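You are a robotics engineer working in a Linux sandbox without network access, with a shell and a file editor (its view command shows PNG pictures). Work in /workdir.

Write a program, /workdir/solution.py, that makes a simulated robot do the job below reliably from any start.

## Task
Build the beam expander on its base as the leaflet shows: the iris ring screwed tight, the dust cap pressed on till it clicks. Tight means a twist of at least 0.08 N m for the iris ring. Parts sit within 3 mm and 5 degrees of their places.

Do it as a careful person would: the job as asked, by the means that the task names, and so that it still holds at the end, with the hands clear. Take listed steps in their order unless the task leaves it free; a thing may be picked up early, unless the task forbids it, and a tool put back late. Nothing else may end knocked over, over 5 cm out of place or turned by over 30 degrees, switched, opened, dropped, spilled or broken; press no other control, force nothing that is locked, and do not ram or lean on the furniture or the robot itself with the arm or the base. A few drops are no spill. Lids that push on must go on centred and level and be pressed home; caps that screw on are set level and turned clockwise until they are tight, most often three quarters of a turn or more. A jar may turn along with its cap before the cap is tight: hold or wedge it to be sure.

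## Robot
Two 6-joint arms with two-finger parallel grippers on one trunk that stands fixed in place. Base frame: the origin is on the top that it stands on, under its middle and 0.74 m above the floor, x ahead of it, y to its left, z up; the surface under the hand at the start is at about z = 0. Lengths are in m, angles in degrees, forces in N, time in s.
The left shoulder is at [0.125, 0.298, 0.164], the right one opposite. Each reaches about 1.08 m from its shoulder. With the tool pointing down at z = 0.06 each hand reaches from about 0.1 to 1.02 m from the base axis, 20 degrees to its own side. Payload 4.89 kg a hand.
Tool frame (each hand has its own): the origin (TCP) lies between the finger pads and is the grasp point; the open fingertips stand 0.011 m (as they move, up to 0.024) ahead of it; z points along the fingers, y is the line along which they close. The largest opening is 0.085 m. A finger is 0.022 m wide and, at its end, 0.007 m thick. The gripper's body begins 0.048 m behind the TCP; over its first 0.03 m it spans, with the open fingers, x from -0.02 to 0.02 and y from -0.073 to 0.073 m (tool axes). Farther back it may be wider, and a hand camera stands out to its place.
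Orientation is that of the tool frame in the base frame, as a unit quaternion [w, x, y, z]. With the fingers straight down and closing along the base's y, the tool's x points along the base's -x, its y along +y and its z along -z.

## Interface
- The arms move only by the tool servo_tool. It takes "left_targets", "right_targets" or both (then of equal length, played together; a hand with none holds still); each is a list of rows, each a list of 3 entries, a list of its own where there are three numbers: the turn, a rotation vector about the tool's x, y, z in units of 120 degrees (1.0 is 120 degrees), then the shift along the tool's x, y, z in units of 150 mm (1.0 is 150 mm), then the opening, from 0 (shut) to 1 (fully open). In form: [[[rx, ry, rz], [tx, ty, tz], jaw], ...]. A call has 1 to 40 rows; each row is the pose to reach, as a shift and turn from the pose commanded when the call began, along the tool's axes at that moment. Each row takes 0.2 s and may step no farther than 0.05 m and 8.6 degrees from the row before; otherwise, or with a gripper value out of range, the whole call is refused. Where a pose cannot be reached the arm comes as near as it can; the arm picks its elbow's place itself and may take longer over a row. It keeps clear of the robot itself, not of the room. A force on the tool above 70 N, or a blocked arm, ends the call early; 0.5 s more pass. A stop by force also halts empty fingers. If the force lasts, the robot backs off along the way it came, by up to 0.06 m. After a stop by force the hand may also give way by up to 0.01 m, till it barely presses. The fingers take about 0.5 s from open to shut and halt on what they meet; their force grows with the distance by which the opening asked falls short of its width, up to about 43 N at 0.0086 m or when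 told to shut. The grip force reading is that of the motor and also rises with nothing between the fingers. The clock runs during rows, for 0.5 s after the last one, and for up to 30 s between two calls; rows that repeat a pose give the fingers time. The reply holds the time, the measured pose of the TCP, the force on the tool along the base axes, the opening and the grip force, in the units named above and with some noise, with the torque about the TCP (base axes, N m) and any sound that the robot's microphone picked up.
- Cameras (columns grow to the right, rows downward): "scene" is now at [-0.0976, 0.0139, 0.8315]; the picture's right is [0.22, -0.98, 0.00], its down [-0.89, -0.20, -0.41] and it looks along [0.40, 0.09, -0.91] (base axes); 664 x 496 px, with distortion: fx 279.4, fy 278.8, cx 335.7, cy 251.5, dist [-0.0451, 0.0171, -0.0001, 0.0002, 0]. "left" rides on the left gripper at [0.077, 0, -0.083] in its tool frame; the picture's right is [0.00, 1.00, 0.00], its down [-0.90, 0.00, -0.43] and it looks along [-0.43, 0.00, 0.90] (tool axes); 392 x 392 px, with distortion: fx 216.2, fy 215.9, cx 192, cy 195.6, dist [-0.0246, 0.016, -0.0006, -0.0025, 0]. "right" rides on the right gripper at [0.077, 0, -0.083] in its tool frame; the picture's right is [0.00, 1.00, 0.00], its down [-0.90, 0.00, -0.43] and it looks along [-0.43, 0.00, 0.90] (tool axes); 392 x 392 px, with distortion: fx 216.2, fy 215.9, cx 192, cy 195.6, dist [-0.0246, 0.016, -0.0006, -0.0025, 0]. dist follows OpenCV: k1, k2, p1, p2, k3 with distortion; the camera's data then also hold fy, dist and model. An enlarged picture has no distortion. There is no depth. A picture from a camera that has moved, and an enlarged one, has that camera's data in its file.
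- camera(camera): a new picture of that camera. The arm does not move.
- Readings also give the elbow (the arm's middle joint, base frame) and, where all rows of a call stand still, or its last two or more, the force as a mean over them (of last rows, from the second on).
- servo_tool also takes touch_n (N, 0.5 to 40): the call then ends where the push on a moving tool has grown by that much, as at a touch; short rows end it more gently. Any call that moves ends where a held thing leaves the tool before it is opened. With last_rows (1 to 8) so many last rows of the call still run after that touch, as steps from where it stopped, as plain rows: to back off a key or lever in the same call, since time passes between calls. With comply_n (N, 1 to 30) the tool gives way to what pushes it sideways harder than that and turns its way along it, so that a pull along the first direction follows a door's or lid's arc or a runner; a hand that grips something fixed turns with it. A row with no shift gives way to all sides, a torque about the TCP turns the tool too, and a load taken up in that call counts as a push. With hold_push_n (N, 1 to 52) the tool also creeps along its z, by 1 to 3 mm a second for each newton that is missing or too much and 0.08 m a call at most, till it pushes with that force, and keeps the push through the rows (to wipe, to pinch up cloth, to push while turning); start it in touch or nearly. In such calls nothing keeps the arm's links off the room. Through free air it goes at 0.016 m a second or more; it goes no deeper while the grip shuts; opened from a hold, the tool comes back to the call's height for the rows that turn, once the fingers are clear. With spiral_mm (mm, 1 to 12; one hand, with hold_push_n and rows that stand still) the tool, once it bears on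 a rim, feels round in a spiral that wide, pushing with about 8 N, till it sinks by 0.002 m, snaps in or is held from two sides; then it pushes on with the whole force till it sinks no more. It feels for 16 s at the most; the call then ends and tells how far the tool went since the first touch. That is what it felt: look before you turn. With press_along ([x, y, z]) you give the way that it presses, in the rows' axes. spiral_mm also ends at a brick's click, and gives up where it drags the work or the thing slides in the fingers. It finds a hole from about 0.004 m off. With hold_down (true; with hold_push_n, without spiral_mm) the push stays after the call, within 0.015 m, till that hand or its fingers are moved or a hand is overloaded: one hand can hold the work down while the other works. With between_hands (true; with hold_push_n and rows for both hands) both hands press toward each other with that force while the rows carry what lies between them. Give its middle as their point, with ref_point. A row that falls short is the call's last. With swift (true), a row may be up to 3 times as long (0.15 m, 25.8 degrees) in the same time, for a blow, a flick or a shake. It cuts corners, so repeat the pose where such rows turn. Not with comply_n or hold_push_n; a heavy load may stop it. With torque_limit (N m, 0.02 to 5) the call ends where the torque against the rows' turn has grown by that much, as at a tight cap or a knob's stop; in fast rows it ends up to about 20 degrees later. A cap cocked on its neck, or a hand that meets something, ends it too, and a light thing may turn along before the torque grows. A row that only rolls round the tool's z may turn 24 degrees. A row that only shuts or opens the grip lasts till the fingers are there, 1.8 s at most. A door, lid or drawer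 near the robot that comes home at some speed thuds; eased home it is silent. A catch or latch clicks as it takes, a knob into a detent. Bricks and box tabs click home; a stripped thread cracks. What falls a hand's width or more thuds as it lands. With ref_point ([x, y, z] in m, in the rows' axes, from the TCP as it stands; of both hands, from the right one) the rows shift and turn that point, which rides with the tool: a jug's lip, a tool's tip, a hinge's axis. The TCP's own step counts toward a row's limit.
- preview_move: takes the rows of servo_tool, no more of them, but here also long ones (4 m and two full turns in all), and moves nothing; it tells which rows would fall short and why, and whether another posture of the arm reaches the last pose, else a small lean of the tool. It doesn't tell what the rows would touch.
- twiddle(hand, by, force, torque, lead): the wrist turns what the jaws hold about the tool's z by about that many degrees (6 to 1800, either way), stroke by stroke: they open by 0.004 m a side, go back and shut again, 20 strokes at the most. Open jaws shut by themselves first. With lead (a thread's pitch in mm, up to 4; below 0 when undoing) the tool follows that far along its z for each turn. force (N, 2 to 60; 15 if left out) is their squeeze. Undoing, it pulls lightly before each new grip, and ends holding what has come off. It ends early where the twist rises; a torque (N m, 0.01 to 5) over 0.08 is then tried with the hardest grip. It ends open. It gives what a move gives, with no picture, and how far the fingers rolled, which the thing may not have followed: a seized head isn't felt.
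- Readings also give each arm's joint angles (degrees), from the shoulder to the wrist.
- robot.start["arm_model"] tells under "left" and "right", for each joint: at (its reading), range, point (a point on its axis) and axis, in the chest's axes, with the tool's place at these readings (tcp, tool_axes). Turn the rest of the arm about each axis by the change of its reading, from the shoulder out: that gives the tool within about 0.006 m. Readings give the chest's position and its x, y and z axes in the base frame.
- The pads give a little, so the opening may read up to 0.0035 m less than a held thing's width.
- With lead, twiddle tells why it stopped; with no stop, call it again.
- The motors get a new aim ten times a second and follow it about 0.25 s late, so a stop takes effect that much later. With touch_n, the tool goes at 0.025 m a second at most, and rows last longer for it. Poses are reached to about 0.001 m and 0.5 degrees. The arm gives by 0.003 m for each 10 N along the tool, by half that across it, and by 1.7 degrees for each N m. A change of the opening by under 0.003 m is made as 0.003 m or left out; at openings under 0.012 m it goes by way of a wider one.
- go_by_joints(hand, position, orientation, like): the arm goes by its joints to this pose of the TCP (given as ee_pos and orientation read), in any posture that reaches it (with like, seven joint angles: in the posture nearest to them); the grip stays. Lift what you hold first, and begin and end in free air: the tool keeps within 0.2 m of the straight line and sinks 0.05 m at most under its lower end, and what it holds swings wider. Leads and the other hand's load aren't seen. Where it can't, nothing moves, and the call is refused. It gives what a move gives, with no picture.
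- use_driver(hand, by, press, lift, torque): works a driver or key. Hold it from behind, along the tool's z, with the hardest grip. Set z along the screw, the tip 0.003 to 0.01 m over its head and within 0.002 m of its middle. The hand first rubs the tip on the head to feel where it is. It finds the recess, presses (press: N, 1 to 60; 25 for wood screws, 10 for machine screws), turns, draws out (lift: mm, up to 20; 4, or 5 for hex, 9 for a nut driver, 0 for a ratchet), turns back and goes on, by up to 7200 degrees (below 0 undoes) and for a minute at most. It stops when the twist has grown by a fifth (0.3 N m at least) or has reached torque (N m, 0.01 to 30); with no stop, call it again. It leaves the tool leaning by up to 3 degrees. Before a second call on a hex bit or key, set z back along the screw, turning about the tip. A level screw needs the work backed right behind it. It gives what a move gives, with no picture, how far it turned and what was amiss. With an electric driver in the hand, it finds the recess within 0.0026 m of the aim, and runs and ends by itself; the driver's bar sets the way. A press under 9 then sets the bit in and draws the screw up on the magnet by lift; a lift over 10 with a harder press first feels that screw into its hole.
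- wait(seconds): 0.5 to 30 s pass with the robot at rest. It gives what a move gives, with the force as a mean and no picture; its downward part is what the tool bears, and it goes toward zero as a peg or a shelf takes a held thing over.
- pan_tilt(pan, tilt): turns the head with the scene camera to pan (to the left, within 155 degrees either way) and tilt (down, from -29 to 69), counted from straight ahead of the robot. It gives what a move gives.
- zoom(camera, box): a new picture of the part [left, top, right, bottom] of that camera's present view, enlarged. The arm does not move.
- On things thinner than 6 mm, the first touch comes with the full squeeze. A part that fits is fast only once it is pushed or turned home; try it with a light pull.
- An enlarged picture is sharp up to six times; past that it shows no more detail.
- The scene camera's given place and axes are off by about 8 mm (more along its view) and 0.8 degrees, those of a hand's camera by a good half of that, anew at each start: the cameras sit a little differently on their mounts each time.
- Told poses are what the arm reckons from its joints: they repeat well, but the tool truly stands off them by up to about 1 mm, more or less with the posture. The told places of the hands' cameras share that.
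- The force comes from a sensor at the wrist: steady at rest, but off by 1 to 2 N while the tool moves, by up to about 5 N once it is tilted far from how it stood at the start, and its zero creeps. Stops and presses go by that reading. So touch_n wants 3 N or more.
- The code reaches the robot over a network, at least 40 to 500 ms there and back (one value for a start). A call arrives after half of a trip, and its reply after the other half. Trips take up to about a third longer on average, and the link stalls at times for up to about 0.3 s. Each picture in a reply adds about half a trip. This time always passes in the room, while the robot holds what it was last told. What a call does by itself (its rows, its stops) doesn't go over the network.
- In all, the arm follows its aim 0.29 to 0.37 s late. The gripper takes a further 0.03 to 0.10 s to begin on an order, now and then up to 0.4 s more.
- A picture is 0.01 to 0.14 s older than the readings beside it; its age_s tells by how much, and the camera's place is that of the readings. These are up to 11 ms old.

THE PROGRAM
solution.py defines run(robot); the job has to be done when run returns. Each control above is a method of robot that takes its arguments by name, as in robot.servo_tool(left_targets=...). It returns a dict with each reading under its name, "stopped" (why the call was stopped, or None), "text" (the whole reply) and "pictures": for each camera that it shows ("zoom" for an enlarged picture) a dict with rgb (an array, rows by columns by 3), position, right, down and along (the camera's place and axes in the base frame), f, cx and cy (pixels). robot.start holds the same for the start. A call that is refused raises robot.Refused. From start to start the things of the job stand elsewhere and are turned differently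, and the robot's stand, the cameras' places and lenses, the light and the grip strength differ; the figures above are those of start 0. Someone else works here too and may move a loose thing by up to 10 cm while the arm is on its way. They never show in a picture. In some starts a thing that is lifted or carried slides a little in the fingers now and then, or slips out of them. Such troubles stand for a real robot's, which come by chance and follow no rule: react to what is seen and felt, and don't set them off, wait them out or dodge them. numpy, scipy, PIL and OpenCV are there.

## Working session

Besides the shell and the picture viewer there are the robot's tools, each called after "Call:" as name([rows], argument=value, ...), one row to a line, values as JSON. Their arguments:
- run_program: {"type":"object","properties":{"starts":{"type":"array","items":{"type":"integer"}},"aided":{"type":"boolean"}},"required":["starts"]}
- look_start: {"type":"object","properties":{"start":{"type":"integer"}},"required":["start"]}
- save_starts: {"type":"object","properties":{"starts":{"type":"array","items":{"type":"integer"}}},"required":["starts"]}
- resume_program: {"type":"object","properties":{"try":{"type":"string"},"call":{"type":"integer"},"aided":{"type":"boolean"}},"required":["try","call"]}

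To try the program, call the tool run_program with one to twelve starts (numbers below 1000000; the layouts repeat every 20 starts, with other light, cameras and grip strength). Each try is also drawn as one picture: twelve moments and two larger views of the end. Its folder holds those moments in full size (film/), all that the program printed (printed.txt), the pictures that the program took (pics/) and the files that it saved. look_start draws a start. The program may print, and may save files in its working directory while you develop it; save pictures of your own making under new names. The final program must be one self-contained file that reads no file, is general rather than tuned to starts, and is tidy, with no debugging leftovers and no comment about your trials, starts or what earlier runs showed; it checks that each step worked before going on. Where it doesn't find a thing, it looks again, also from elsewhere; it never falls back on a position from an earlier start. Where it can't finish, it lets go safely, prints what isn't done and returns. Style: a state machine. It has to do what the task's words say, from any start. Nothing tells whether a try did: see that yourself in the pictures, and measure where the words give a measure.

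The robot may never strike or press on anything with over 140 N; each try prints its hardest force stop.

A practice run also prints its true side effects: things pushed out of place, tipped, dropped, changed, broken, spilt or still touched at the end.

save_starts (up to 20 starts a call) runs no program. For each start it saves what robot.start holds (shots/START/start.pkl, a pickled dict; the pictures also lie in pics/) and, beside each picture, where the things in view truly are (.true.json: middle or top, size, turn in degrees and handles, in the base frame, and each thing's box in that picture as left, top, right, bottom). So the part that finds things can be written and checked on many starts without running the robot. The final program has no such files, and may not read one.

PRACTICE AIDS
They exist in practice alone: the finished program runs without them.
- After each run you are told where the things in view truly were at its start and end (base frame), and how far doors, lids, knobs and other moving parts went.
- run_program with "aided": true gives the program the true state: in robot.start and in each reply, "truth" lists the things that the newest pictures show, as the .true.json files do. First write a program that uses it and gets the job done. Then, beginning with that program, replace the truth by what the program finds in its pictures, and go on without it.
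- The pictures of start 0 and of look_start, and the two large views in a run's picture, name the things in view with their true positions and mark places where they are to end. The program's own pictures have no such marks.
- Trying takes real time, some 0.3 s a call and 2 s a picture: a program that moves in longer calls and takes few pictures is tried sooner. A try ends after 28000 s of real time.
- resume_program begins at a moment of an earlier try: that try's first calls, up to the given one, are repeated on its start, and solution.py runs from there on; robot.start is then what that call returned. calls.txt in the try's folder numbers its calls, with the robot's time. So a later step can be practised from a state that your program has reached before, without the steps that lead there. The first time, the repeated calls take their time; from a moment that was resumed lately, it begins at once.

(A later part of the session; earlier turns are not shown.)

```bash
cd /workdir/dev; cat p30_vision.py p40_arm.py
```

```text
# ---------------------------------------------------------------- pictures and edge fitting

CAMERA_MOUNT = frame((77, 0, -82.7), np.array([Y, [-0.9026, 0, -0.4305], [-0.4305, 0, 0.9026]]).T)
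CAMERA_MOUNT[:3, :3] = Rotation.from_matrix(CAMERA_MOUNT[:3, :3]).as_matrix()


def camera_pose(picture):
    axes = np.array([picture["right"], picture["down"], picture["along"]]).T
    return frame(1000 * np.array(picture["position"]), Rotation.from_matrix(axes).as_matrix())


class View:
    """An enlarged picture (a pinhole camera) with the true pose of its camera."""

    def __init__(self, picture, camera, tool=None):
        self.rgb, self.camera, self.tool = picture["rgb"], camera, tool
        self.f, self.centre = picture["f"], np.array([picture["cx"], picture["cy"]])
        self.size = np.array(self.rgb.shape[1::-1])
        self.lifted = 255 * (self.rgb.astype(np.float32) / 255 + 0.01) ** 0.6
        self._slopes = {}

    def project(self, points):
        q = (points - self.camera[:3, 3]) @ self.camera[:3, :3]
        return self.centre + self.f * q[..., :2] / np.maximum(q[..., 2:], 1)

    def rays(self, pixels):
        d = (np.asarray(pixels, float) - self.centre) / self.f
        return unit(np.concatenate([d, np.ones_like(d[..., :1])], -1) @ self.camera[:3, :3].T)

    def at_height(self, pixels, z):
        d = self.rays(pixels)
        return self.camera[:3, 3] + d * (z - self.camera[2, 3]) / d[..., 2:]

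    def scale(self, point):
        """Pixels per mm at a point."""
        return self.f / ((point - self.camera[:3, 3]) @ self.camera[:3, 2])

    def holds(self, pixels, margin=3):
        return np.all((pixels > margin) & (pixels < self.size - 1 - margin), axis=-1)

    def sample(self, image, pixels):
        flat = pixels.reshape(-1, 2).astype(np.float32)
        rows = np.vstack([flat, np.zeros((-len(flat) % 1024, 2), np.float32)]).reshape(-1, 1024, 2)
        values = cv2.remap(image, rows, None, cv2.INTER_LINEAR)
        return values.reshape(-1, *image.shape[2:])[:len(flat)].reshape(pixels.shape[:-1] + image.shape[2:])

    def contrast(self, pixels, normals, blur):
        """How much of an edge runs across the normals at these pixels, from 0 to 1."""
        if blur not in self._slopes:
            smooth = cv2.GaussianBlur(self.lifted, (0, 0), blur)
            gx, gy = (cv2.Sobel(smooth, cv2.CV_32F, *order, scale=1 / 8) for order in ((1, 0), (0, 1)))
            tensor = np.dstack([(gx * gx).mean(2), (gx * gy).mean(2), (gy * gy).mean(2)])
            grain = np.sqrt(np.percentile(tensor[..., 0] + tensor[..., 2], 30))
            self._slopes[blur] = tensor, 3 * grain + 2 / blur
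        tensor, soft = self._slopes[blur]
        t = self.sample(tensor, pixels)
        nx, ny = normals[..., 0], normals[..., 1]
        across = t[..., 0] * nx * nx + 2 * t[..., 1] * nx * ny + t[..., 2] * ny * ny
        along = t[..., 0] + t[..., 2] - across
        slope = np.sqrt(np.maximum(across - 2 * along, 0))
        return slope / (slope + soft)


@dataclass
class Edges:
    """The edge points of a shape that a view shows, in the shape's frame."""
    view: View
    points: np.ndarray
    tangents: np.ndarray
    groups: np.ndarray

    def pixels(self, T):
        return self.view.project(apply(T, self.points))

    def normals(self, T):
        step = unit(self.view.project(apply(T, self.points + 0.1 * self.tangents)) - self.pixels(T))
        return np.c_[-step[:, 1], step[:, 0]]

    def find(self, T, reach):
        """For each point: the offset (px) of the nearest clear edge in the picture, its weight, the normal."""
        normals = self.normals(T)
        blur = 1.0 if reach < 4 else 1.6
        offsets = np.arange(-np.ceil(2.2 * reach), np.ceil(2.2 * reach) + 0.1, 0.5)
        line = self.pixels(T)[:, None] + offsets[:, None] * normals[:, None]
        side = (normals[:, ::-1] * [1, -1])[:, None]
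        profile = np.mean([self.view.contrast(line + s * side, normals[:, None], blur) for s in (-1.5, 0, 1.5)], 0)
        before, here, after = profile[:, :-2], profile[:, 1:-1], profile[:, 2:]
        peaks = offsets[1:-1] + 0.25 * (after - before) / np.maximum(2 * here - before - after, 1e-6)
        worth = np.where((here > before) & (here >= after), here ** 2 * np.exp(-0.5 * (peaks / reach) ** 2), 0)
        best = (np.arange(len(worth)), worth.argmax(1))
        return np.where(worth[best] > 0, peaks[best], 0), worth[best], normals


def visible_edges(view, shape, T, screens=()):
    """screens are (shape, pose) pairs that may stand between the camera and the shape."""
    eye = view.camera[:3, 3]
    points, tangents, groups = shape.outline(apply(inverse(T), eye))
    world = apply(T, points)
    seen = view.holds(view.project(world))
    for screen, S in screens:
        seen[seen] = ~screen.hides(apply(inverse(S), world[seen]), apply(inverse(S), eye))
    return Edges(view, points[seen], tangents[seen], groups[seen])


@dataclass
class Fit:
    pose: np.ndarray
    score: float = 0.0


def edge_score(edges, T):
    """The share of the points that lie on an edge of the picture."""
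    if len(edges.points) < 12:
        return 0.0
    offsets, weights, _ = edges.find(T, 1.5)
    return float(np.mean((np.abs(offsets) < 1.3) * np.minimum(weights / 0.2, 1)))


def refine(views, shape, T, spread, screens=(), pivot=None, prior=None, reaches=(6, 4, 3, 2, 1.5, 1.2)):
    """Pull pose T onto the pictures' edges.

    spread is how far the pose may be from prior along and about its own axes (0 holds one fixed).
    """
    pivot = shape.height * Z if pivot is None else np.array(pivot, float)
    prior = T if prior is None else prior
    spread = np.array(spread, float)
    free = np.flatnonzero(spread)
    for k, reach in enumerate(reaches):
        if k % 3 == 0:
            sets = [visible_edges(view, shape, T, screens) for view in views]
            if sum(len(edges.points) for edges in sets) < 12:
                return Fit(T)
            sets = [edges for edges in sets if len(edges.points)]
        for _ in range(2):
            gap = inverse(prior) @ T
            drift = np.r_[apply(gap, pivot) - pivot, rotvec(gap[:3, :3])][free]
            normal_matrix, pull = np.diag(spread[free] ** -2), -drift / spread[free] ** 2
            for edges in sets:
                offsets, weights, normals = edges.find(T, reach)
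                here = edges.pixels(T)
                J = np.array([((edges.pixels(nudged(T, 0.01 * np.eye(6)[i], pivot)) - here) * normals).sum(1)
                              for i in free]).T / 0.01
                normal_matrix += J.T @ (J * weights[:, None]) / 4
                pull += J.T @ (offsets * weights) / 4
            twist = np.zeros(6)
            twist[free] = np.linalg.solve(normal_matrix, pull)
            T = nudged(T, twist, pivot)
    counts = [len(edges.points) for edges in sets]
    return Fit(T, np.average([edge_score(edges, T) for edges in sets], weights=counts))


def search(view, shape, guesses, span, screens=(), keep=3):
    """The best few poses among the guesses, each slid by up to span in its own x and y."""
    found = []
    for T in guesses:
        edges = visible_edges(view, shape, T, screens)
        if len(edges.points) < 12:
            continue
        pick = slice(None, None, 1 + len(edges.points) // 160)
        here, normals = edges.pixels(T)[pick], edges.normals(T)[pick]
        slides = np.array([edges.pixels(nudged(T, step))[pick] - here for step in np.eye(6)[:2]])
        step = 3 / view.scale(T[:3, 3])
        ticks = step * np.arange(-np.ceil(span / step), np.ceil(span / step) + 1)
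        grid = np.stack(np.meshgrid(ticks, ticks, indexing="ij"), -1)
        scores = view.contrast(here + np.tensordot(grid, slides, 1), normals, 1.6).mean(-1)
        for i, j in np.argwhere(scores == ndimage.maximum_filter(scores, 3)):
            found.append((scores[i, j], T, grid[i, j]))
    found.sort(key=lambda entry: -entry[0])
    return [T @ frame((*slide, 0)) for _, T, slide in found[:keep]]


def locate(view, shape, guesses, span, spread, screens=(), pivot=None):
    """Search near the guesses, refine the best poses and return the one that fits best."""
    fits = [refine([view], shape, T, spread, screens, pivot) for T in search(view, shape, guesses, span, screens)]
    return max(fits, key=lambda fit: fit.score, default=Fit(guesses[0]))


# ---------------------------------------------------------------- arms

FULL_OPENING = 85.0
SHOULDER_HEIGHT, UPPER_ARM, FOREARM, WRIST_OFFSET, WRIST_LINK, HAND_LENGTH = 164, 425, 392, 134, 100, 242
NEAREST_REACH, FARTHEST_REACH, ROLL_LIMIT = 268, 880, 166


class Trouble(Exception):
    """A step did not work out; the state machine decides what to try next."""


class Dropped(Trouble):
    """The part has left the fingers."""


def hand_spheres(opening):
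    """The gripper and its camera as spheres (x, y, z, radius) in the tool's frame."""
    half, tip = opening / 2, fingertip(opening)
    side = [(6, half + 4, tip - 6, 6), (-6, half + 4, tip - 6, 6), (0, half + 6, tip - 22, 12),
            (0, half + 17, tip - 48, 17), (0, half / 2 + 42, -48, 17), (0, 58, -70, 18), (0, 22, -85, 25)]
    middle = [(0, 0, -72, 26), (0, 0, -115, 42), (0, 0, -160, 44), (0, 0, -200, 44), (-40, 0, -103, 26),
              (79, 0, -100, 27), (52, 0, -112, 14)]
    return np.array(side + [(x, -y, z, r) for x, y, z, r in side] + middle, float)


class Hand:
    """One arm with its gripper and camera."""

    def __init__(self, robot, side):
        self.robot, self.side = robot, side
        self.inward = 1 if side == "right" else -1
        self.foot = 1000 * np.array([*robot.start["arm_model"][side]["point"][0][:2], 0])
        self.mount = CAMERA_MOUNT
        self.calibrated = self.parked = self.holding = False
        self.asked_opening = FULL_OPENING
        self._read(robot.start)
        self.aim = self.pose

    # Readings

    def _read(self, reply):
        w, x, y, z = reply[self.side + "_orientation"]
        self.pose = frame(1000 * np.array(reply[self.side + "_ee_pos"]), Rotation.from_quat([x, y, z, w]).as_matrix())
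        self.opening = 1000 * reply[self.side + "_width"]
        self.force = np.array(reply[self.side + "_wrist_force"])
        self.moment = np.array(reply[self.side + "_moment"])
        self.stopped, self.text = reply["stopped"], reply["text"]

    def wait(self, seconds=0.5):
        self._read(self.robot.wait(seconds=seconds))

    def look(self, point, radius):
        """An enlarged picture of what lies within radius of a point."""
        lens = self.robot.start["pictures"][self.side]
        q = apply(inverse(self.pose @ self.mount), point)
        size = np.array(lens["rgb"].shape[1::-1])
        half = np.clip(lens["f"] * radius * np.linalg.norm(q) / q[2] ** 2, size.min() / 12, size.min() / 2)
        middle = np.clip([lens["cx"], lens["cy"]] + lens["f"] * q[:2] / q[2], half, size - half)
        box = [int(v) for v in np.r_[middle - half, middle + half]]
        picture = self.robot.zoom(camera=self.side, box=box)["pictures"]["zoom"]
        tool = frame(self.pose[:3, 3], camera_pose(picture)[:3, :3] @ CAMERA_MOUNT[:3, :3].T)
        return View(picture, tool @ self.mount, tool)

    def screen(self):
        return fingers(self.opening), self.pose

    # Kinematics

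    def posture(self, T):
        """The arm's joints (shoulder, elbow, three of the wrist), its heading and the last joint's angle."""
        wrist = T[:3, 3] - HAND_LENGTH * T[:3, 2]
        out = (wrist - self.foot) * [1, 1, 0]
        reach = max(np.linalg.norm(out), WRIST_OFFSET + 1)
        bearing = heading(out) - self.inward * np.degrees(np.arcsin(WRIST_OFFSET / reach))
        ahead, left = rot(Z, bearing)[:, :2].T
        link = unit(np.cross(T[:3, 2], left))
        bend = wrist - WRIST_LINK * link
        first = bend - self.inward * WRIST_OFFSET * left
        shoulder = self.foot + SHOULDER_HEIGHT * Z
        span = np.clip(np.linalg.norm(first - shoulder), 100, UPPER_ARM + FOREARM - 1)
        along = (UPPER_ARM ** 2 - FOREARM ** 2 + span ** 2) / (2 * span)
        line = unit(first - shoulder)
        elbow = shoulder + along * line + np.sqrt(max(UPPER_ARM ** 2 - along ** 2, 0)) * np.cross(line, left)
        roll = np.degrees(np.arctan2(T[:3, 1] @ link, -T[:3, 0] @ link))
        return (shoulder + self.inward * WRIST_OFFSET * left, elbow, first, bend, wrist), bearing, roll

    def reaches(self, T):
        reach = np.linalg.norm(T[:2, 3] - self.foot[:2] - HAND_LENGTH * T[:2, 2])
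        nearest = NEAREST_REACH - np.clip(T[2, 3] - 60, 0, 120) / 4
        return nearest < reach < FARTHEST_REACH and abs(self.posture(T)[2]) < ROLL_LIMIT

    def spheres(self, T, opening):
        """The hand and the arm as spheres in the base frame."""
        (shoulder, elbow, first, bend, wrist), _, _ = self.posture(T)
        own = hand_spheres(opening)
        offset = shoulder - self.foot - SHOULDER_HEIGHT * Z
        links = [(wrist, bend, 3, 52), (bend, first, 4, 52), (first, elbow, 8, 48), (elbow + offset, shoulder, 7, 62)]
        return np.vstack([np.c_[apply(T, own[:, :3]), own[:, 3]]]
                         + [np.c_[np.linspace(a, b, count), np.full(count, r)] for a, b, count, r in links])

    def path(self, A, B, step=40.0, turn=7.5, round_foot=False):
        """Poses from A to B, straight or round the arm's foot, turning the way that the last joint allows."""
        (_, from_bearing, from_roll), (_, to_bearing, to_roll) = self.posture(A), self.posture(B)
        swing = wrap(to_bearing) - wrap(from_bearing)
        spin = wrap(tool_yaw(B) - tool_yaw(A) - swing + to_roll - from_roll) + swing - to_roll + from_roll
        rest = rotvec(A[:3, :3].T @ rot(Z, -spin) @ B[:3, :3])
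        a, b = A[:3, 3] - self.foot, B[:3, 3] - self.foot
        arc = wrap(heading(b) - heading(a) - swing) + swing if round_foot else 0.0
        b = rot(Z, -arc) @ b
        length = np.linalg.norm(b - a) + abs(np.radians(arc)) * max(np.linalg.norm(a[:2]), np.linalg.norm(b[:2]))
        count = int(np.ceil(max(length / step, (abs(spin) + np.linalg.norm(rest)) / turn, 1)))
        shares = np.arange(1, count + 1) / count
        if count > 2 and step > 10:
            speeds = np.r_[0.3, 0.7, np.ones(count - 2), 0.7, 0.3]
            shares = np.cumsum(speeds) / speeds.sum()
        return [frame(self.foot + rot(Z, s * arc) @ (a + s * (b - a)), rot(Z, s * spin) @ A[:3, :3] @ rot(rest, s))
                for s in shares]

    # Motion

    def _rows(self, poses):
        steps = [inverse(self.aim) @ T for T in poses]
        jaw = float(np.clip(self.asked_opening / FULL_OPENING, 0, 1))
        return {self.side + "_targets": [[(rotvec(S[:3, :3]) / 120).tolist(), (S[:3, 3] / 150).tolist(), jaw]
                                         for S in steps]}

    def play(self, poses, **options):
        """Run through the poses.  Returns False if a touch or a twist ended the move early."""
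        while poses:
            turned = [np.linalg.norm(rotvec(self.aim[:3, :3].T @ T[:3, :3])) > 165 for T in poses[:40]]
            count = turned.index(True) if any(turned) else len(turned)
            self._read(self.robot.servo_tool(**self._rows(poses[:count]), **options))
            if self.holding and self.opening < self.asked_opening + 1.2:
                self.aim, self.holding = self.pose, False
                raise Dropped("the part slipped out of the fingers")
            if self.stopped:
                self.aim = self.pose
                return False
            goal, poses = poses[count - 1], poses[count:]
            self._track(goal, options)
        return True

    def _track(self, goal, options):
        """The rows count from the commanded pose, which is not told: follow it through the readings' scatter."""
        if "hold_push_n" in options or "comply_n" in options:
            self.aim = self.pose
        elif "touch_n" in options:
            self.aim = goal
        else:
            gap = inverse(goal) @ self.pose
            self.aim = nudged(goal, np.clip(np.r_[gap[:3, 3], rotvec(gap[:3, :3])], -1, 1) * np.repeat([0.3, 0.1], 3))

    def go(self, *goals, step=40.0, round_foot=False):
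        """Move freely through the goals and come to rest at the last."""
        poses = []
        for start, goal in zip((self.aim,) + goals, goals):
            poses += self.path(start, goal, step, round_foot=round_foot)
        self.parked = False
        if not self.play(poses + poses[-1:]):
            raise Trouble(f"the {self.side} arm was stopped: {self.stopped}")
        gap = inverse(goals[-1]) @ self.pose
        if np.linalg.norm(gap[:3, 3]) > 5 or np.linalg.norm(rotvec(gap[:3, :3])) > 3:
            raise Trouble(f"the {self.side} arm fell short of its goal")

    def feel(self, *legs, force=5.0):
        """Move along (goal, mm a row) legs till the push has grown by force.  Returns True if it did."""
        poses, start = [], self.aim
        for goal, step in legs:
            poses += self.path(start, goal, step)
            start = goal
        return not self.play(poses, touch_n=force)

    def set_opening(self, opening):
        self.asked_opening = opening
        self.play([self.aim] * 2)

    def grip(self, width, squeeze=4.5):
        """Shut on something this wide.  Returns whether it is there."""
        self.set_opening(width - squeeze)
        self.holding = -min(2.5, squeeze - 1.5) < self.opening - width < 1.5
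        return self.holding

    def release(self, opening):
        self.holding = False
        self.set_opening(opening)

    def park(self, height=430.0):
        """Swing the arm back over its own side, out of the other arm's way and of the head camera's view."""
        if self.parked:
            return
        here = self.aim[:3, 3]
        out = unit((here - self.foot) * [1, 1, 0])
        raised = frame(np.r_[here[:2], max(here[2], 330)], self.aim[:3, :3])
        front = pointing_down(self.foot + 400 * out + height * Z, heading(out))
        back = pointing_down(self.foot + rot(Z, -self.inward * 125) @ (400 * X) + height * Z, -self.inward * 125)
        self.go(raised, front)
        self.go(back, step=46, round_foot=True)
        self.parked = True

    def unpark(self, height=430.0):
        if self.parked:
            bearing = self.inward * 35
            self.go(pointing_down(self.foot + rot(Z, bearing) @ (400 * X) + height * Z, bearing), step=46, round_foot=True)
```

```bash
cd /workdir/dev; cat lib0.py mont.py dbg.py t3.py; cat ../solution.py | tail -60
```

```text
import numpy as np, pickle, time
from scipy.spatial.transform import Rotation as Rot
CAM_P=np.array([0.077,0,-0.083])
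def Rq(q): return Rot.from_quat([q[1],q[2],q[3],q[0]]).as_matrix()
def down(yaw,tilt=0): return Rot.from_euler('z',yaw,degrees=True).as_matrix()@np.diag([-1.,1,-1])@Rot.from_euler('y',tilt,degrees=True).as_matrix()
class B:
    def __init__(s,robot):
        s.r=robot; s.last=dict(robot.start); s.jaw={'left':1.,'right':1.}; s.log=[]
        s.cmd={h:s.pose(h) for h in s.jaw}
    def pose(s,h): return np.array(s.last[h+'_ee_pos']),Rq(s.last[h+'_orientation'])
    def upd(s,r): s.last.update(r); return r
    def move(s,h,p=None,R=None,jaw=None,step=0.04,rstep=8,extra=0,**kw):
        p0,R0=s.pose(h) if kw.pop('meas',True) else s.cmd[h]
        p=p0 if p is None else np.array(p,float); R=R0 if R is None else R
        if jaw is not None: s.jaw[h]=jaw
        t=R0.T@(p-p0); rv=Rot.from_matrix(R0.T@R).as_rotvec(degrees=True)
        n=int(max(1,np.ceil(np.linalg.norm(t)/step),np.ceil(np.linalg.norm(rv)/rstep)))
        assert n+extra<=40,n
        rows=[[list(rv*min(1,k/n)/120),list(t*min(1,k/n)/.15),s.jaw[h]] for k in range(1,n+1+extra)]
        r=s.upd(s.r.servo_tool(**{h+'_targets':rows},**kw))
        s.cmd[h]=(p,R)
        p1,R1=s.pose(h)
        print(h,'t',r['t'],'err mm',np.round((p1-p)*1000,2),'deg',np.round(Rot.from_matrix(R1@R.T).as_rotvec(degrees=True),2),'F',r[h+'_wrist_force'],'M',r[h+'_moment'],'w',r[h+'_width'],r[h+'_gripper_force'],r['stopped'],list(r['pictures']))
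        return r
    def zoom_at(s,h,P,half,tag,cam=None):
        p,R=s.pose(h)
        c=s.r.start['pictures'][h] if cam is None else cam
        q=R.T@(np.array(P)-p)-CAM_P
        a=q@[-0.4314,0,0.9022]; u=192+216.2*q[1]/a; v=195.6+215.9*(q@[-0.9022,0,-0.4314])/a
        w=max(32.6,216*half/a)
        u=np.clip(u,w,391-w); v=np.clip(v,w,391-w)
        r=s.r.zoom(camera=h,box=[int(u-w),int(v-w),int(u+w),int(v+w)])
        pic=r['pictures']['zoom']
        s.log.append(dict(tag=tag,hand=h,pic=pic,p=p,R=R,P=P,w=s.last[h+'_width']))
        print(len(s.log)-1,tag,r['text'][:30],pic['rgb'].shape)
        return pic
    def save(s): pickle.dump(s.log,open('log.pkl','wb'))
import sys,pickle,numpy as np,cv2
def mont(ims,cols,out,scale=1,gamma=1.0):
    h=max(i.shape[0] for i in ims); w=max(i.shape[1] for i in ims)
    rows=(len(ims)+cols-1)//cols
    W=np.zeros((rows*h,cols*w,3),np.uint8)
    for k,i in enumerate(ims): W[(k//cols)*h:(k//cols)*h+i.shape[0],(k%cols)*w:(k%cols)*w+i.shape[1]]=i
    if gamma!=1: W=(255*(W/255.)**gamma).astype(np.uint8)
    if scale!=1: W=cv2.resize(W,None,fx=scale,fy=scale,interpolation=cv2.INTER_CUBIC if scale>1 else cv2.INTER_AREA)
    cv2.imwrite(out,W[...,::-1])
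import cv2, numpy as np
def overlay(view, items, scale=2, gamma=0.6):
    im=(255*(view.rgb/255.)**gamma).astype(np.uint8)
    im=cv2.resize(im,None,fx=scale,fy=scale,interpolation=cv2.INTER_CUBIC)
    for e,T in items:
        if not len(e.points): continue
        off,w,n=e.find(T,1.5)
        for u,o,ww in zip(e.pixels(T),off,w):
            ok=abs(o)<1.3 and ww>.1
            u=(u+.5)*scale-.5
            cv2.circle(im,(int(u[0]*8),int(u[1]*8)),8,(0,255,0) if ok else (255,0,0),-1,cv2.LINE_AA,3)
    return im
import pickle,time
exec(''.join(open(f).read() for f in ('p00_head.py','p10_geom.py','p20_shapes.py','p30_vision.py')))
from scipy.optimize import least_squares
np.set_printoptions(suppress=True,precision=2,linewidth=170)
sh=base_shape()
for run,B,yaw in (('006_start3',[277,-5,0],106),('006_start5',[338,-43,0],-87)):
  L=pickle.load(open(f'../runs/{run}/log.pkl','rb'))
  for h in ('right','left'):
    V=[l for l in L if l['hand']==h and l['tag']!='small']
    M=[]
    for l in V:
        v=View(l['pic'],camera_pose(l['pic']))
        f=locate(v,sh,[upright(B,yaw)],14,[5,5,8,1,1,3])
        f=refine([v],sh,f.pose,[5,5,8,1,1,3])
        e=visible_edges(v,sh,f.pose); o,w,n=e.find(f.pose,1.2)
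        M.append((v,e.points,n,e.pixels(f.pose)+o[:,None]*n,w,l,f.score))
    print(run,h,'scores',np.array([m[-1] for m in M]))
    for mode in ('cam','tcp','tcpq'):
      for sub in (range(18),(0,1,3,7,8,9)):
        def cams(x):
            for v,P,n,u,w,l,_ in M:
                C=camera_pose(l['pic'])
                if mode=='tcp': C=frame(l['p']*1e3,C[:3,:3]@CAMERA_MOUNT[:3,:3].T)@CAMERA_MOUNT
                if mode=='tcpq': C=frame(l['p']*1e3,l['R'])@CAMERA_MOUNT
                yield nudged(C,x[4:])
        def res(x):
            T=upright(x[:3],x[3]); r=[]
            for k,(C,(v,P,n,u,w,l,_)) in enumerate(zip(cams(x),M)):
                v.camera=C
                if k in sub: r.append(((v.project(apply(T,P))-u)*n).sum(1)*np.sqrt(w)/v.scale(T[:3,3]+54*Z))
            return np.concatenate(r)
        s=least_squares(res,np.r_[B,yaw,np.zeros(6)],loss='soft_l1',f_scale=.15); res(s.x)
        T=upright(s.x[:3],s.x[3])
        d=np.array([refine([m[0]],sh,T,[2,2,2,0,0,2]).pose[:3,3]-T[:3,3] for m in M])
        print('  ',mode,len(sub),s.x,'tool-frame cam',(nudged(CAMERA_MOUNT,s.x[4:]))[:3,3],'per-view sd',d.std(0))
import numpy as np, pickle, time
from scipy.spatial.transform import Rotation as Rot
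CAM_P=np.array([0.077,0,-0.083])
def Rq(q): return Rot.from_quat([q[1],q[2],q[3],q[0]]).as_matrix()
def down(yaw,tilt=0): return Rot.from_euler('z',yaw,degrees=True).as_matrix()@np.diag([-1.,1,-1])@Rot.from_euler('y',tilt,degrees=True).as_matrix()
class B:
    def __init__(s,robot):
        s.r=robot; s.last=dict(robot.start); s.jaw={'left':1.,'right':1.}; s.log=[]
        s.cmd={h:s.pose(h) for h in s.jaw}
    def pose(s,h): return np.array(s.last[h+'_ee_pos']),Rq(s.last[h+'_orientation'])
    def upd(s,r): s.last.update(r); return r
    def move(s,h,p=None,R=None,jaw=None,step=0.04,rstep=8,extra=0,**kw):
        p0,R0=s.pose(h) if kw.pop('meas',True) else s.cmd[h]
        p=p0 if p is None else np.array(p,float); R=R0 if R is None else R
        if jaw is not None: s.jaw[h]=jaw
        t=R0.T@(p-p0); rv=Rot.from_matrix(R0.T@R).as_rotvec(degrees=True)
        n=int(max(1,np.ceil(np.linalg.norm(t)/step),np.ceil(np.linalg.norm(rv)/rstep)))
        assert n+extra<=40,n
        rows=[[list(rv*min(1,k/n)/120),list(t*min(1,k/n)/.15),s.jaw[h]] for k in range(1,n+1+extra)]
        r=s.upd(s.r.servo_tool(**{h+'_targets':rows},**kw))
        s.cmd[h]=(p,R)
        p1,R1=s.pose(h)
        print(h,'t',r['t'],'err mm',np.round((p1-p)*1000,2),'deg',np.round(Rot.from_matrix(R1@R.T).as_rotvec(degrees=True),2),'F',r[h+'_wrist_force'],'M',r[h+'_moment'],'w',r[h+'_width'],r[h+'_gripper_force'],r['stopped'],list(r['pictures']))
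        return r
    def zoom_at(s,h,P,half,tag,cam=None):
        p,R=s.pose(h)
        c=s.r.start['pictures'][h] if cam is None else cam
        q=R.T@(np.array(P)-p)-CAM_P
        a=q@[-0.4314,0,0.9022]; u=192+216.2*q[1]/a; v=195.6+215.9*(q@[-0.9022,0,-0.4314])/a
        w=max(32.6,216*half/a)
        u=np.clip(u,w,391-w); v=np.clip(v,w,391-w)
        r=s.r.zoom(camera=h,box=[int(u-w),int(v-w),int(u+w),int(v+w)])
        pic=r['pictures']['zoom']
        s.log.append(dict(tag=tag,hand=h,pic=pic,p=p,R=R,P=P,w=s.last[h+'_width']))
        print(len(s.log)-1,tag,r['text'][:30],pic['rgb'].shape)
        return pic
    def save(s): pickle.dump(s.log,open('log.pkl','wb'))
def run(robot):
    b=B(robot); h='right'
    b.move('right',[0.30,-0.05,0.2],down(0),extra=3)
    def step(t,n=2,rv=(0,0,0),**kw):
        r=b.upd(robot.servo_tool(right_targets=[[list(np.array(rv)/120),list(np.array(t)/150),1]]*n,**kw))
        return r
    def seq(name,ts,**kw):
        p0,R=b.pose(h); cum=np.zeros(3); print('--',name)
        for t in ts:
            r=step(t,**kw); cum+=t
            print(np.round(cum,2),np.round(R.T@(b.pose(h)[0]-p0)*1000,2)+0,r['t'],r['stopped'] or '')
    X,Y,Z=np.eye(3)
    seq('x',[.3*X]*10+[-.3*X]*10)
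    seq('z',[.5*Z]*5+[-.5*Z]*5)
    seq('big',[3*X,-3*X,3*X,-2.7*X,3*Y,-2.7*Y,10*Z,-10*Z+.3*X,10*Z,-10*Z+.3*X,10*Z,-10*Z+.3*X,10*Z,-10*Z+.3*Y,10*Z,-10*Z+.3*Y])
    seq('touch',[.3*X]*6+[5*Z,-5*Z+.3*X,5*Z+.3*Y],touch_n=5)
    print(b.last['text'])
```

View /workdir/pics/leaf.png

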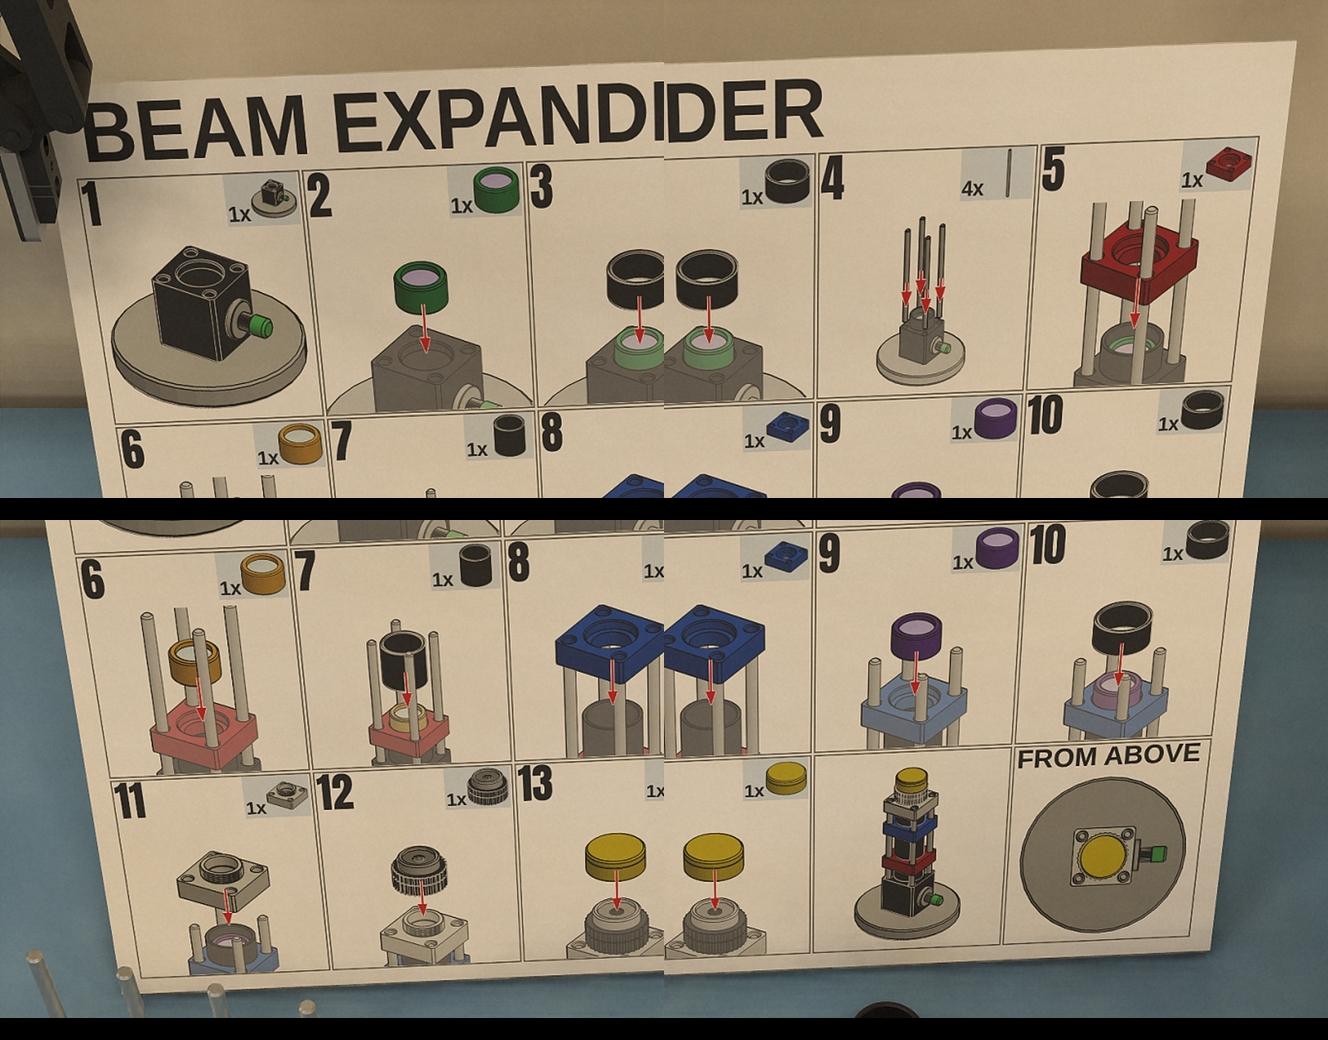

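View /workdir/start0/pics/000_scene.png

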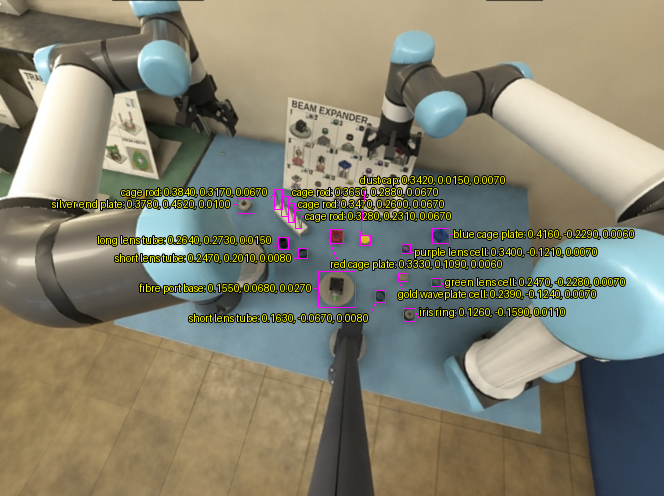

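```bash
cd /workdir; ls shots/0 shots/0/pics; python3 -c "
import json,glob
for f in glob.glob('shots/0/pics/*scene*.true.json'):
    d=json.load(open(f))
    print(json.dumps(d)[:3500])
"; cat runs/007_start3/calls.txt | head -5; ls runs/007_start3
```

```text
shots/0:
pics
start.pkl

shots/0/pics:
000_left.json
000_left.png
000_left.true.json
000_right.json
000_right.png
000_right.true.json
000_scene.json
000_scene.png
000_scene.true.json
{"time_s": 0.0, "things": [{"name": "fibre port base", "centre": [0.155, 0.068, 0.027], "size": [0.11, 0.11, 0.054], "yaw": -172.0, "tilt": 0, "foot_top_z": [0.0, 0.054], "box": [318, 271, 355, 307]}, {"name": "cage rod", "centre": [0.384, 0.317, 0.067], "size": [0.006, 0.006, 0.125], "yaw": -123.0, "tilt": 0, "foot_top_z": [0.004, 0.129], "box": [274, 189, 282, 209]}, {"name": "cage rod", "centre": [0.365, 0.288, 0.067], "size": [0.006, 0.006, 0.125], "yaw": -123.0, "tilt": 0, "foot_top_z": [0.004, 0.129], "box": [281, 196, 288, 216]}, {"name": "cage rod", "centre": [0.347, 0.26, 0.067], "size": [0.006, 0.006, 0.125], "yaw": -123.0, "tilt": 0, "foot_top_z": [0.004, 0.129], "box": [288, 203, 294, 222]}, {"name": "cage rod", "centre": [0.328, 0.231, 0.067], "size": [0.006, 0.006, 0.125], "yaw": -123.0, "tilt": 0, "foot_top_z": [0.004, 0.129], "box": [295, 210, 301, 228]}, {"name": "green lens cell", "centre": [0.247, -0.228, 0.007], "size": [0.025, 0.025, 0.014], "yaw": -37.0, "tilt": 0, "foot_top_z": [0.0, 0.014], "box": [431, 278, 441, 286]}, {"name": "short lens tube", "centre": [0.247, 0.201, 0.008], "size": [0.03, 0.03, 0.015], "yaw": 76.0, "tilt": 0, "foot_top_z": [0.0, 0.015], "box": [298, 248, 307, 258]}, {"name": "red cage plate", "centre": [0.333, 0.109, 0.006], "size": [0.041, 0.041, 0.013], "yaw": 96.0, "tilt": 0, "foot_top_z":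 [0.0, 0.013], "box": [330, 229, 343, 243]}, {"name": "gold waveplate cell", "centre": [0.239, -0.124, 0.007], "size": [0.025, 0.025, 0.014], "yaw": -30.0, "tilt": 0, "foot_top_z": [0.0, 0.014], "box": [398, 273, 407, 281]}, {"name": "long lens tube", "centre": [0.264, 0.273, 0.015], "size": [0.03, 0.03, 0.03], "yaw": -9.0, "tilt": 0, "foot_top_z": [0.0, 0.03], "box": [278, 237, 288, 249]}, {"name": "blue cage plate", "centre": [0.416, -0.229, 0.006], "size": [0.041, 0.041, 0.013], "yaw": 46.0, "tilt": 0, "foot_top_z": [0.0, 0.013], "box": [432, 228, 449, 243]}, {"name": "purple lens cell", "centre": [0.34, -0.121, 0.007], "size": [0.025, 0.025, 0.014], "yaw": 94.0, "tilt": 0, "foot_top_z": [0.0, 0.014], "box": [401, 244, 410, 253]}, {"name": "short lens tube", "centre": [0.163, -0.067, 0.008], "size": [0.03, 0.03, 0.015], "yaw": -81.0, "tilt": 0, "foot_top_z": [0.0, 0.015], "box": [375, 290, 385, 302]}, {"name": "silver end plate", "centre": [0.378, 0.452, 0.01], "size": [0.041, 0.041, 0.02], "yaw": 163.0, "tilt": 0, "foot_top_z": [0.0, 0.02], "box": [237, 198, 253, 213]}, {"name": "iris ring", "centre": [0.126, -0.159, 0.011], "size": [0.034, 0.034, 0.021], "yaw": -82.0, "tilt": 0, "foot_top_z": [0.0, 0.021], "box": [403, 308, 415, 321]}, {"name": "dust cap", "centre": [0.342, 0.015, 0.007], "size": [0.032, 0.032, 0.013], "yaw": -131.0, "tilt": 0, "foot_top_z": [0.0, 0.013], "box": [360, 235, 370, 245]}]}
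1 3.2 s servo_tool
2 4.3 s servo_tool
3 5.4 s servo_tool
4 6.4 s servo_tool
5 7.5 s servo_tool
calls.txt
film
film.png
pics
printed.txt
solution.py
```

```bash
cd /workdir/dev; cat > t5.py <<'E'
import json,numpy as np,pickle
F={'R':np.array([60,-420]),'L':np.array([60,420])}
for s in range(20):
    th=json.load(open(f'../shots/{s}/pics/000_scene.true.json'))['things']
    b=[t for t in th if t['name'].startswith('fibre')][0]; c=1000*np.array(b['centre'][:2])
    d={k:int(np.linalg.norm(c-f)) for k,f in F.items()}
    need={k:[t['name'].split()[0] for t in th if np.linalg.norm(1000*np.array(t['centre'][:2])-f)<270 or np.linalg.norm(1000*np.array(t['centre'][:2])-f)>880] for k,f in F.items()}
    print(s,len(th),c,d,'not by',need)
st=pickle.load(open('../shots/0/start.pkl','rb'))
print(st.keys()); print(st['arm_model']['right'])
E
python3 t5.py; sed -n 1,40p ../runs/006_start3/printed.txt | cut -c1-200 | head -8; cat ../runs/002_start3/solution.py | head -40
```

```text
0 16 [155.  68.] {'R': 497, 'L': 364} not by {'R': ['green', 'silver', 'iris'], 'L': ['long']}
1 16 [183.  41.] {'R': 477, 'L': 398} not by {'R': ['gold', 'long'], 'L': ['silver']}
2 16 [ 416. -145.] {'R': 449, 'L': 667} not by {'R': ['blue', 'iris'], 'L': []}
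3 16 [277.  -5.] {'R': 468, 'L': 477} not by {'R': ['blue', 'purple'], 'L': ['short']}
4 16 [294. -25.] {'R': 459, 'L': 502} not by {'R': ['green', 'gold'], 'L': ['short']}
5 16 [338. -43.] {'R': 468, 'L': 540} not by {'R': ['green'], 'L': ['short', 'red', 'long']}
6 16 [357. -59.] {'R': 467, 'L': 563} not by {'R': ['gold'], 'L': ['short']}
7 16 [161. -45.] {'R': 388, 'L': 475} not by {'R': ['iris'], 'L': ['silver']}
8 16 [305.  80.] {'R': 556, 'L': 419} not by {'R': ['red'], 'L': ['short']}
9 16 [230.  86.] {'R': 533, 'L': 374} not by {'R': ['iris'], 'L': ['red', 'silver']}
10 16 [242.  84.] {'R': 535, 'L': 382} not by {'R': [], 'L': ['blue', 'silver']}
11 16 [ 226. -186.] {'R': 286, 'L': 628} not by {'R': ['purple'], 'L': ['red']}
12 16 [160. 119.] {'R': 548, 'L': 317} not by {'R': ['green'], 'L': ['red']}
13 16 [213.  30.] {'R': 475, 'L': 418} not by {'R': ['blue', 'purple'], 'L': ['short', 'short', 'silver']}
14 16 [211. -43.] {'R': 406, 'L': 487} not by {'R': ['iris'], 'L': []}
15 16 [ 127. -108.] {'R': 319, 'L': 532} not by {'R': ['long'], 'L': ['long', 'purple', 'iris']}
16 16 [168.  46.] {'R': 478, 'L': 389} not by {'R': ['gold', 'long', 'blue'], 'L': ['red']}
17 16 [415.  72.] {'R': 606, 'L': 497} not by {'R': ['purple'], 'L': ['red', 'silver']}
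18 16 [280.  45.] {'R': 514, 'L': 434} not by {'R': ['blue'], 'L': ['silver']}
19 16 [311. -30.] {'R': 463, 'L': 515} not by {'R': ['green'], 'L': ['short', 'dust']}
dict_keys(['stopped', 'text', 't', 'left_ee_pos', 'left_orientation', 'left_wrist_force', 'left_moment', 'left_width', 'left_gripper_force', 'left_joint angles', 'left_elbow', 'right_ee_pos', 'right_orientation', 'right_wrist_force', 'right_moment', 'right_width', 'right_gripper_force', 'right_joint angles', 'right_elbow', 'chest position', 'chest axes', 'head pan, tilt', 'pictures', 'arm_model'])
{'at': [32.25, 12.49, 0.0, 90.22, 102.7, 90.02, 32.27], 'range': [[-170.0, 170.0], [-95.0, 112.0], [0.0, 0.0], [2.0, 164.0], [-66.0, 273.0], [-170.0, 170.0], [-175.0, 175.0]], 'point': [[0.06, -0.42, 0.0], [-0.0136, -0.3033, 0.0], [-0.0136, -0.3033, 0.0], [0.134, -0.365, 0.415], [0.4574, -0.161, 0.3287], [0.3896, -0.0536, 0.3287], [0.4742, -0.0003, 0.2287]], 'axis': [[0.0, 0.0, 1.0], [-0.5336, 0.8458, 0.0], [0.0, 0.0, 0.0], [-0.5336, 0.8458, 0.0], [0.5336, -0.8458, 0.0], [-0.8458, -0.5336, 0.0002], [0.0, -0.0004, -1.0]], 'slides': [False, False, False, False, False, False, False], 'tcp': [0.4742, -0.0003, 0.0867], 'tool_axes': [[-1.0, 0.0005, 0.0], [0.0005, 1.0, -0.0004], [0.0, -0.0004, -1.0]]}
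right t 2.0 err mm [ 0.   0.1 -0.4] deg [ 0.11 -0.23  0.  ] F [0.1, 0.6, 0.1] M [-0.07, 0.03, 0.0] w 0.0851 0.0 None []
left t 4.1 err mm [-0.6 -0.3 -0.1] deg [-0.23 -0.23  0.  ] F [0.1, 0.1, -0.3] M [0.01, 0.03, -0.01] w 0.0851 0.0 None []
right t 7.3 err mm [-0.8 -0.3  0. ] deg [-0.26 -0.02  0.  ] F [0.1, 0.4, 0.0] M [-0.06, 0.01, 0.0] w 0.0851 0.0 None []
right t 9.3 err mm [-0.16  0.74  0.76] deg [ 0.24  0.27 -0.1 ] F [0.0, 0.4, 0.3] M [-0.05, 0.01, 0.01] w 0.0851 0.1 None []
0 base 5.01 times; it has an f, cx an (392, 392, 3)
right t 12.3 err mm [ 0.38 -0.1  -0.14] deg [ 0.23 -0.23  0.34] F [-0.1, -0.3, -0.3] M [0.05, -0.02, 0.01] w 0.0851 0.2 None []
1 base 5.00 times; it has an f, cx an (392, 392, 3)
right t 14.9 err mm [ 0.01  0.33 -0.54] deg [-0.08 -0.22 -0.39] F [-0.4, 0.2, 0.2] M [-0.02, -0.06, 0.01] w 0.0851 0.1 None []
import numpy as np
def run(robot):
    print([m for m in dir(robot) if not m.startswith('_')])
    r=robot.zoom(camera='scene', box=[250,80,430,205])
    print(r['text']); p=r['pictures']['zoom']; print({k:(v if k!='rgb' else v.shape) for k,v in p.items()})
    for b in ([250,80,340,150],[335,80,425,150],[255,135,345,205],[335,135,425,205],[290,200,410,290],[240,190,330,300]):
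        r=robot.zoom(camera='scene', box=b)
        p=r['pictures']['zoom']; print({k:(v if k!='rgb' else v.shape) for k,v in p.items()})
    print(r.keys())
    print(r.get('truth'))
```

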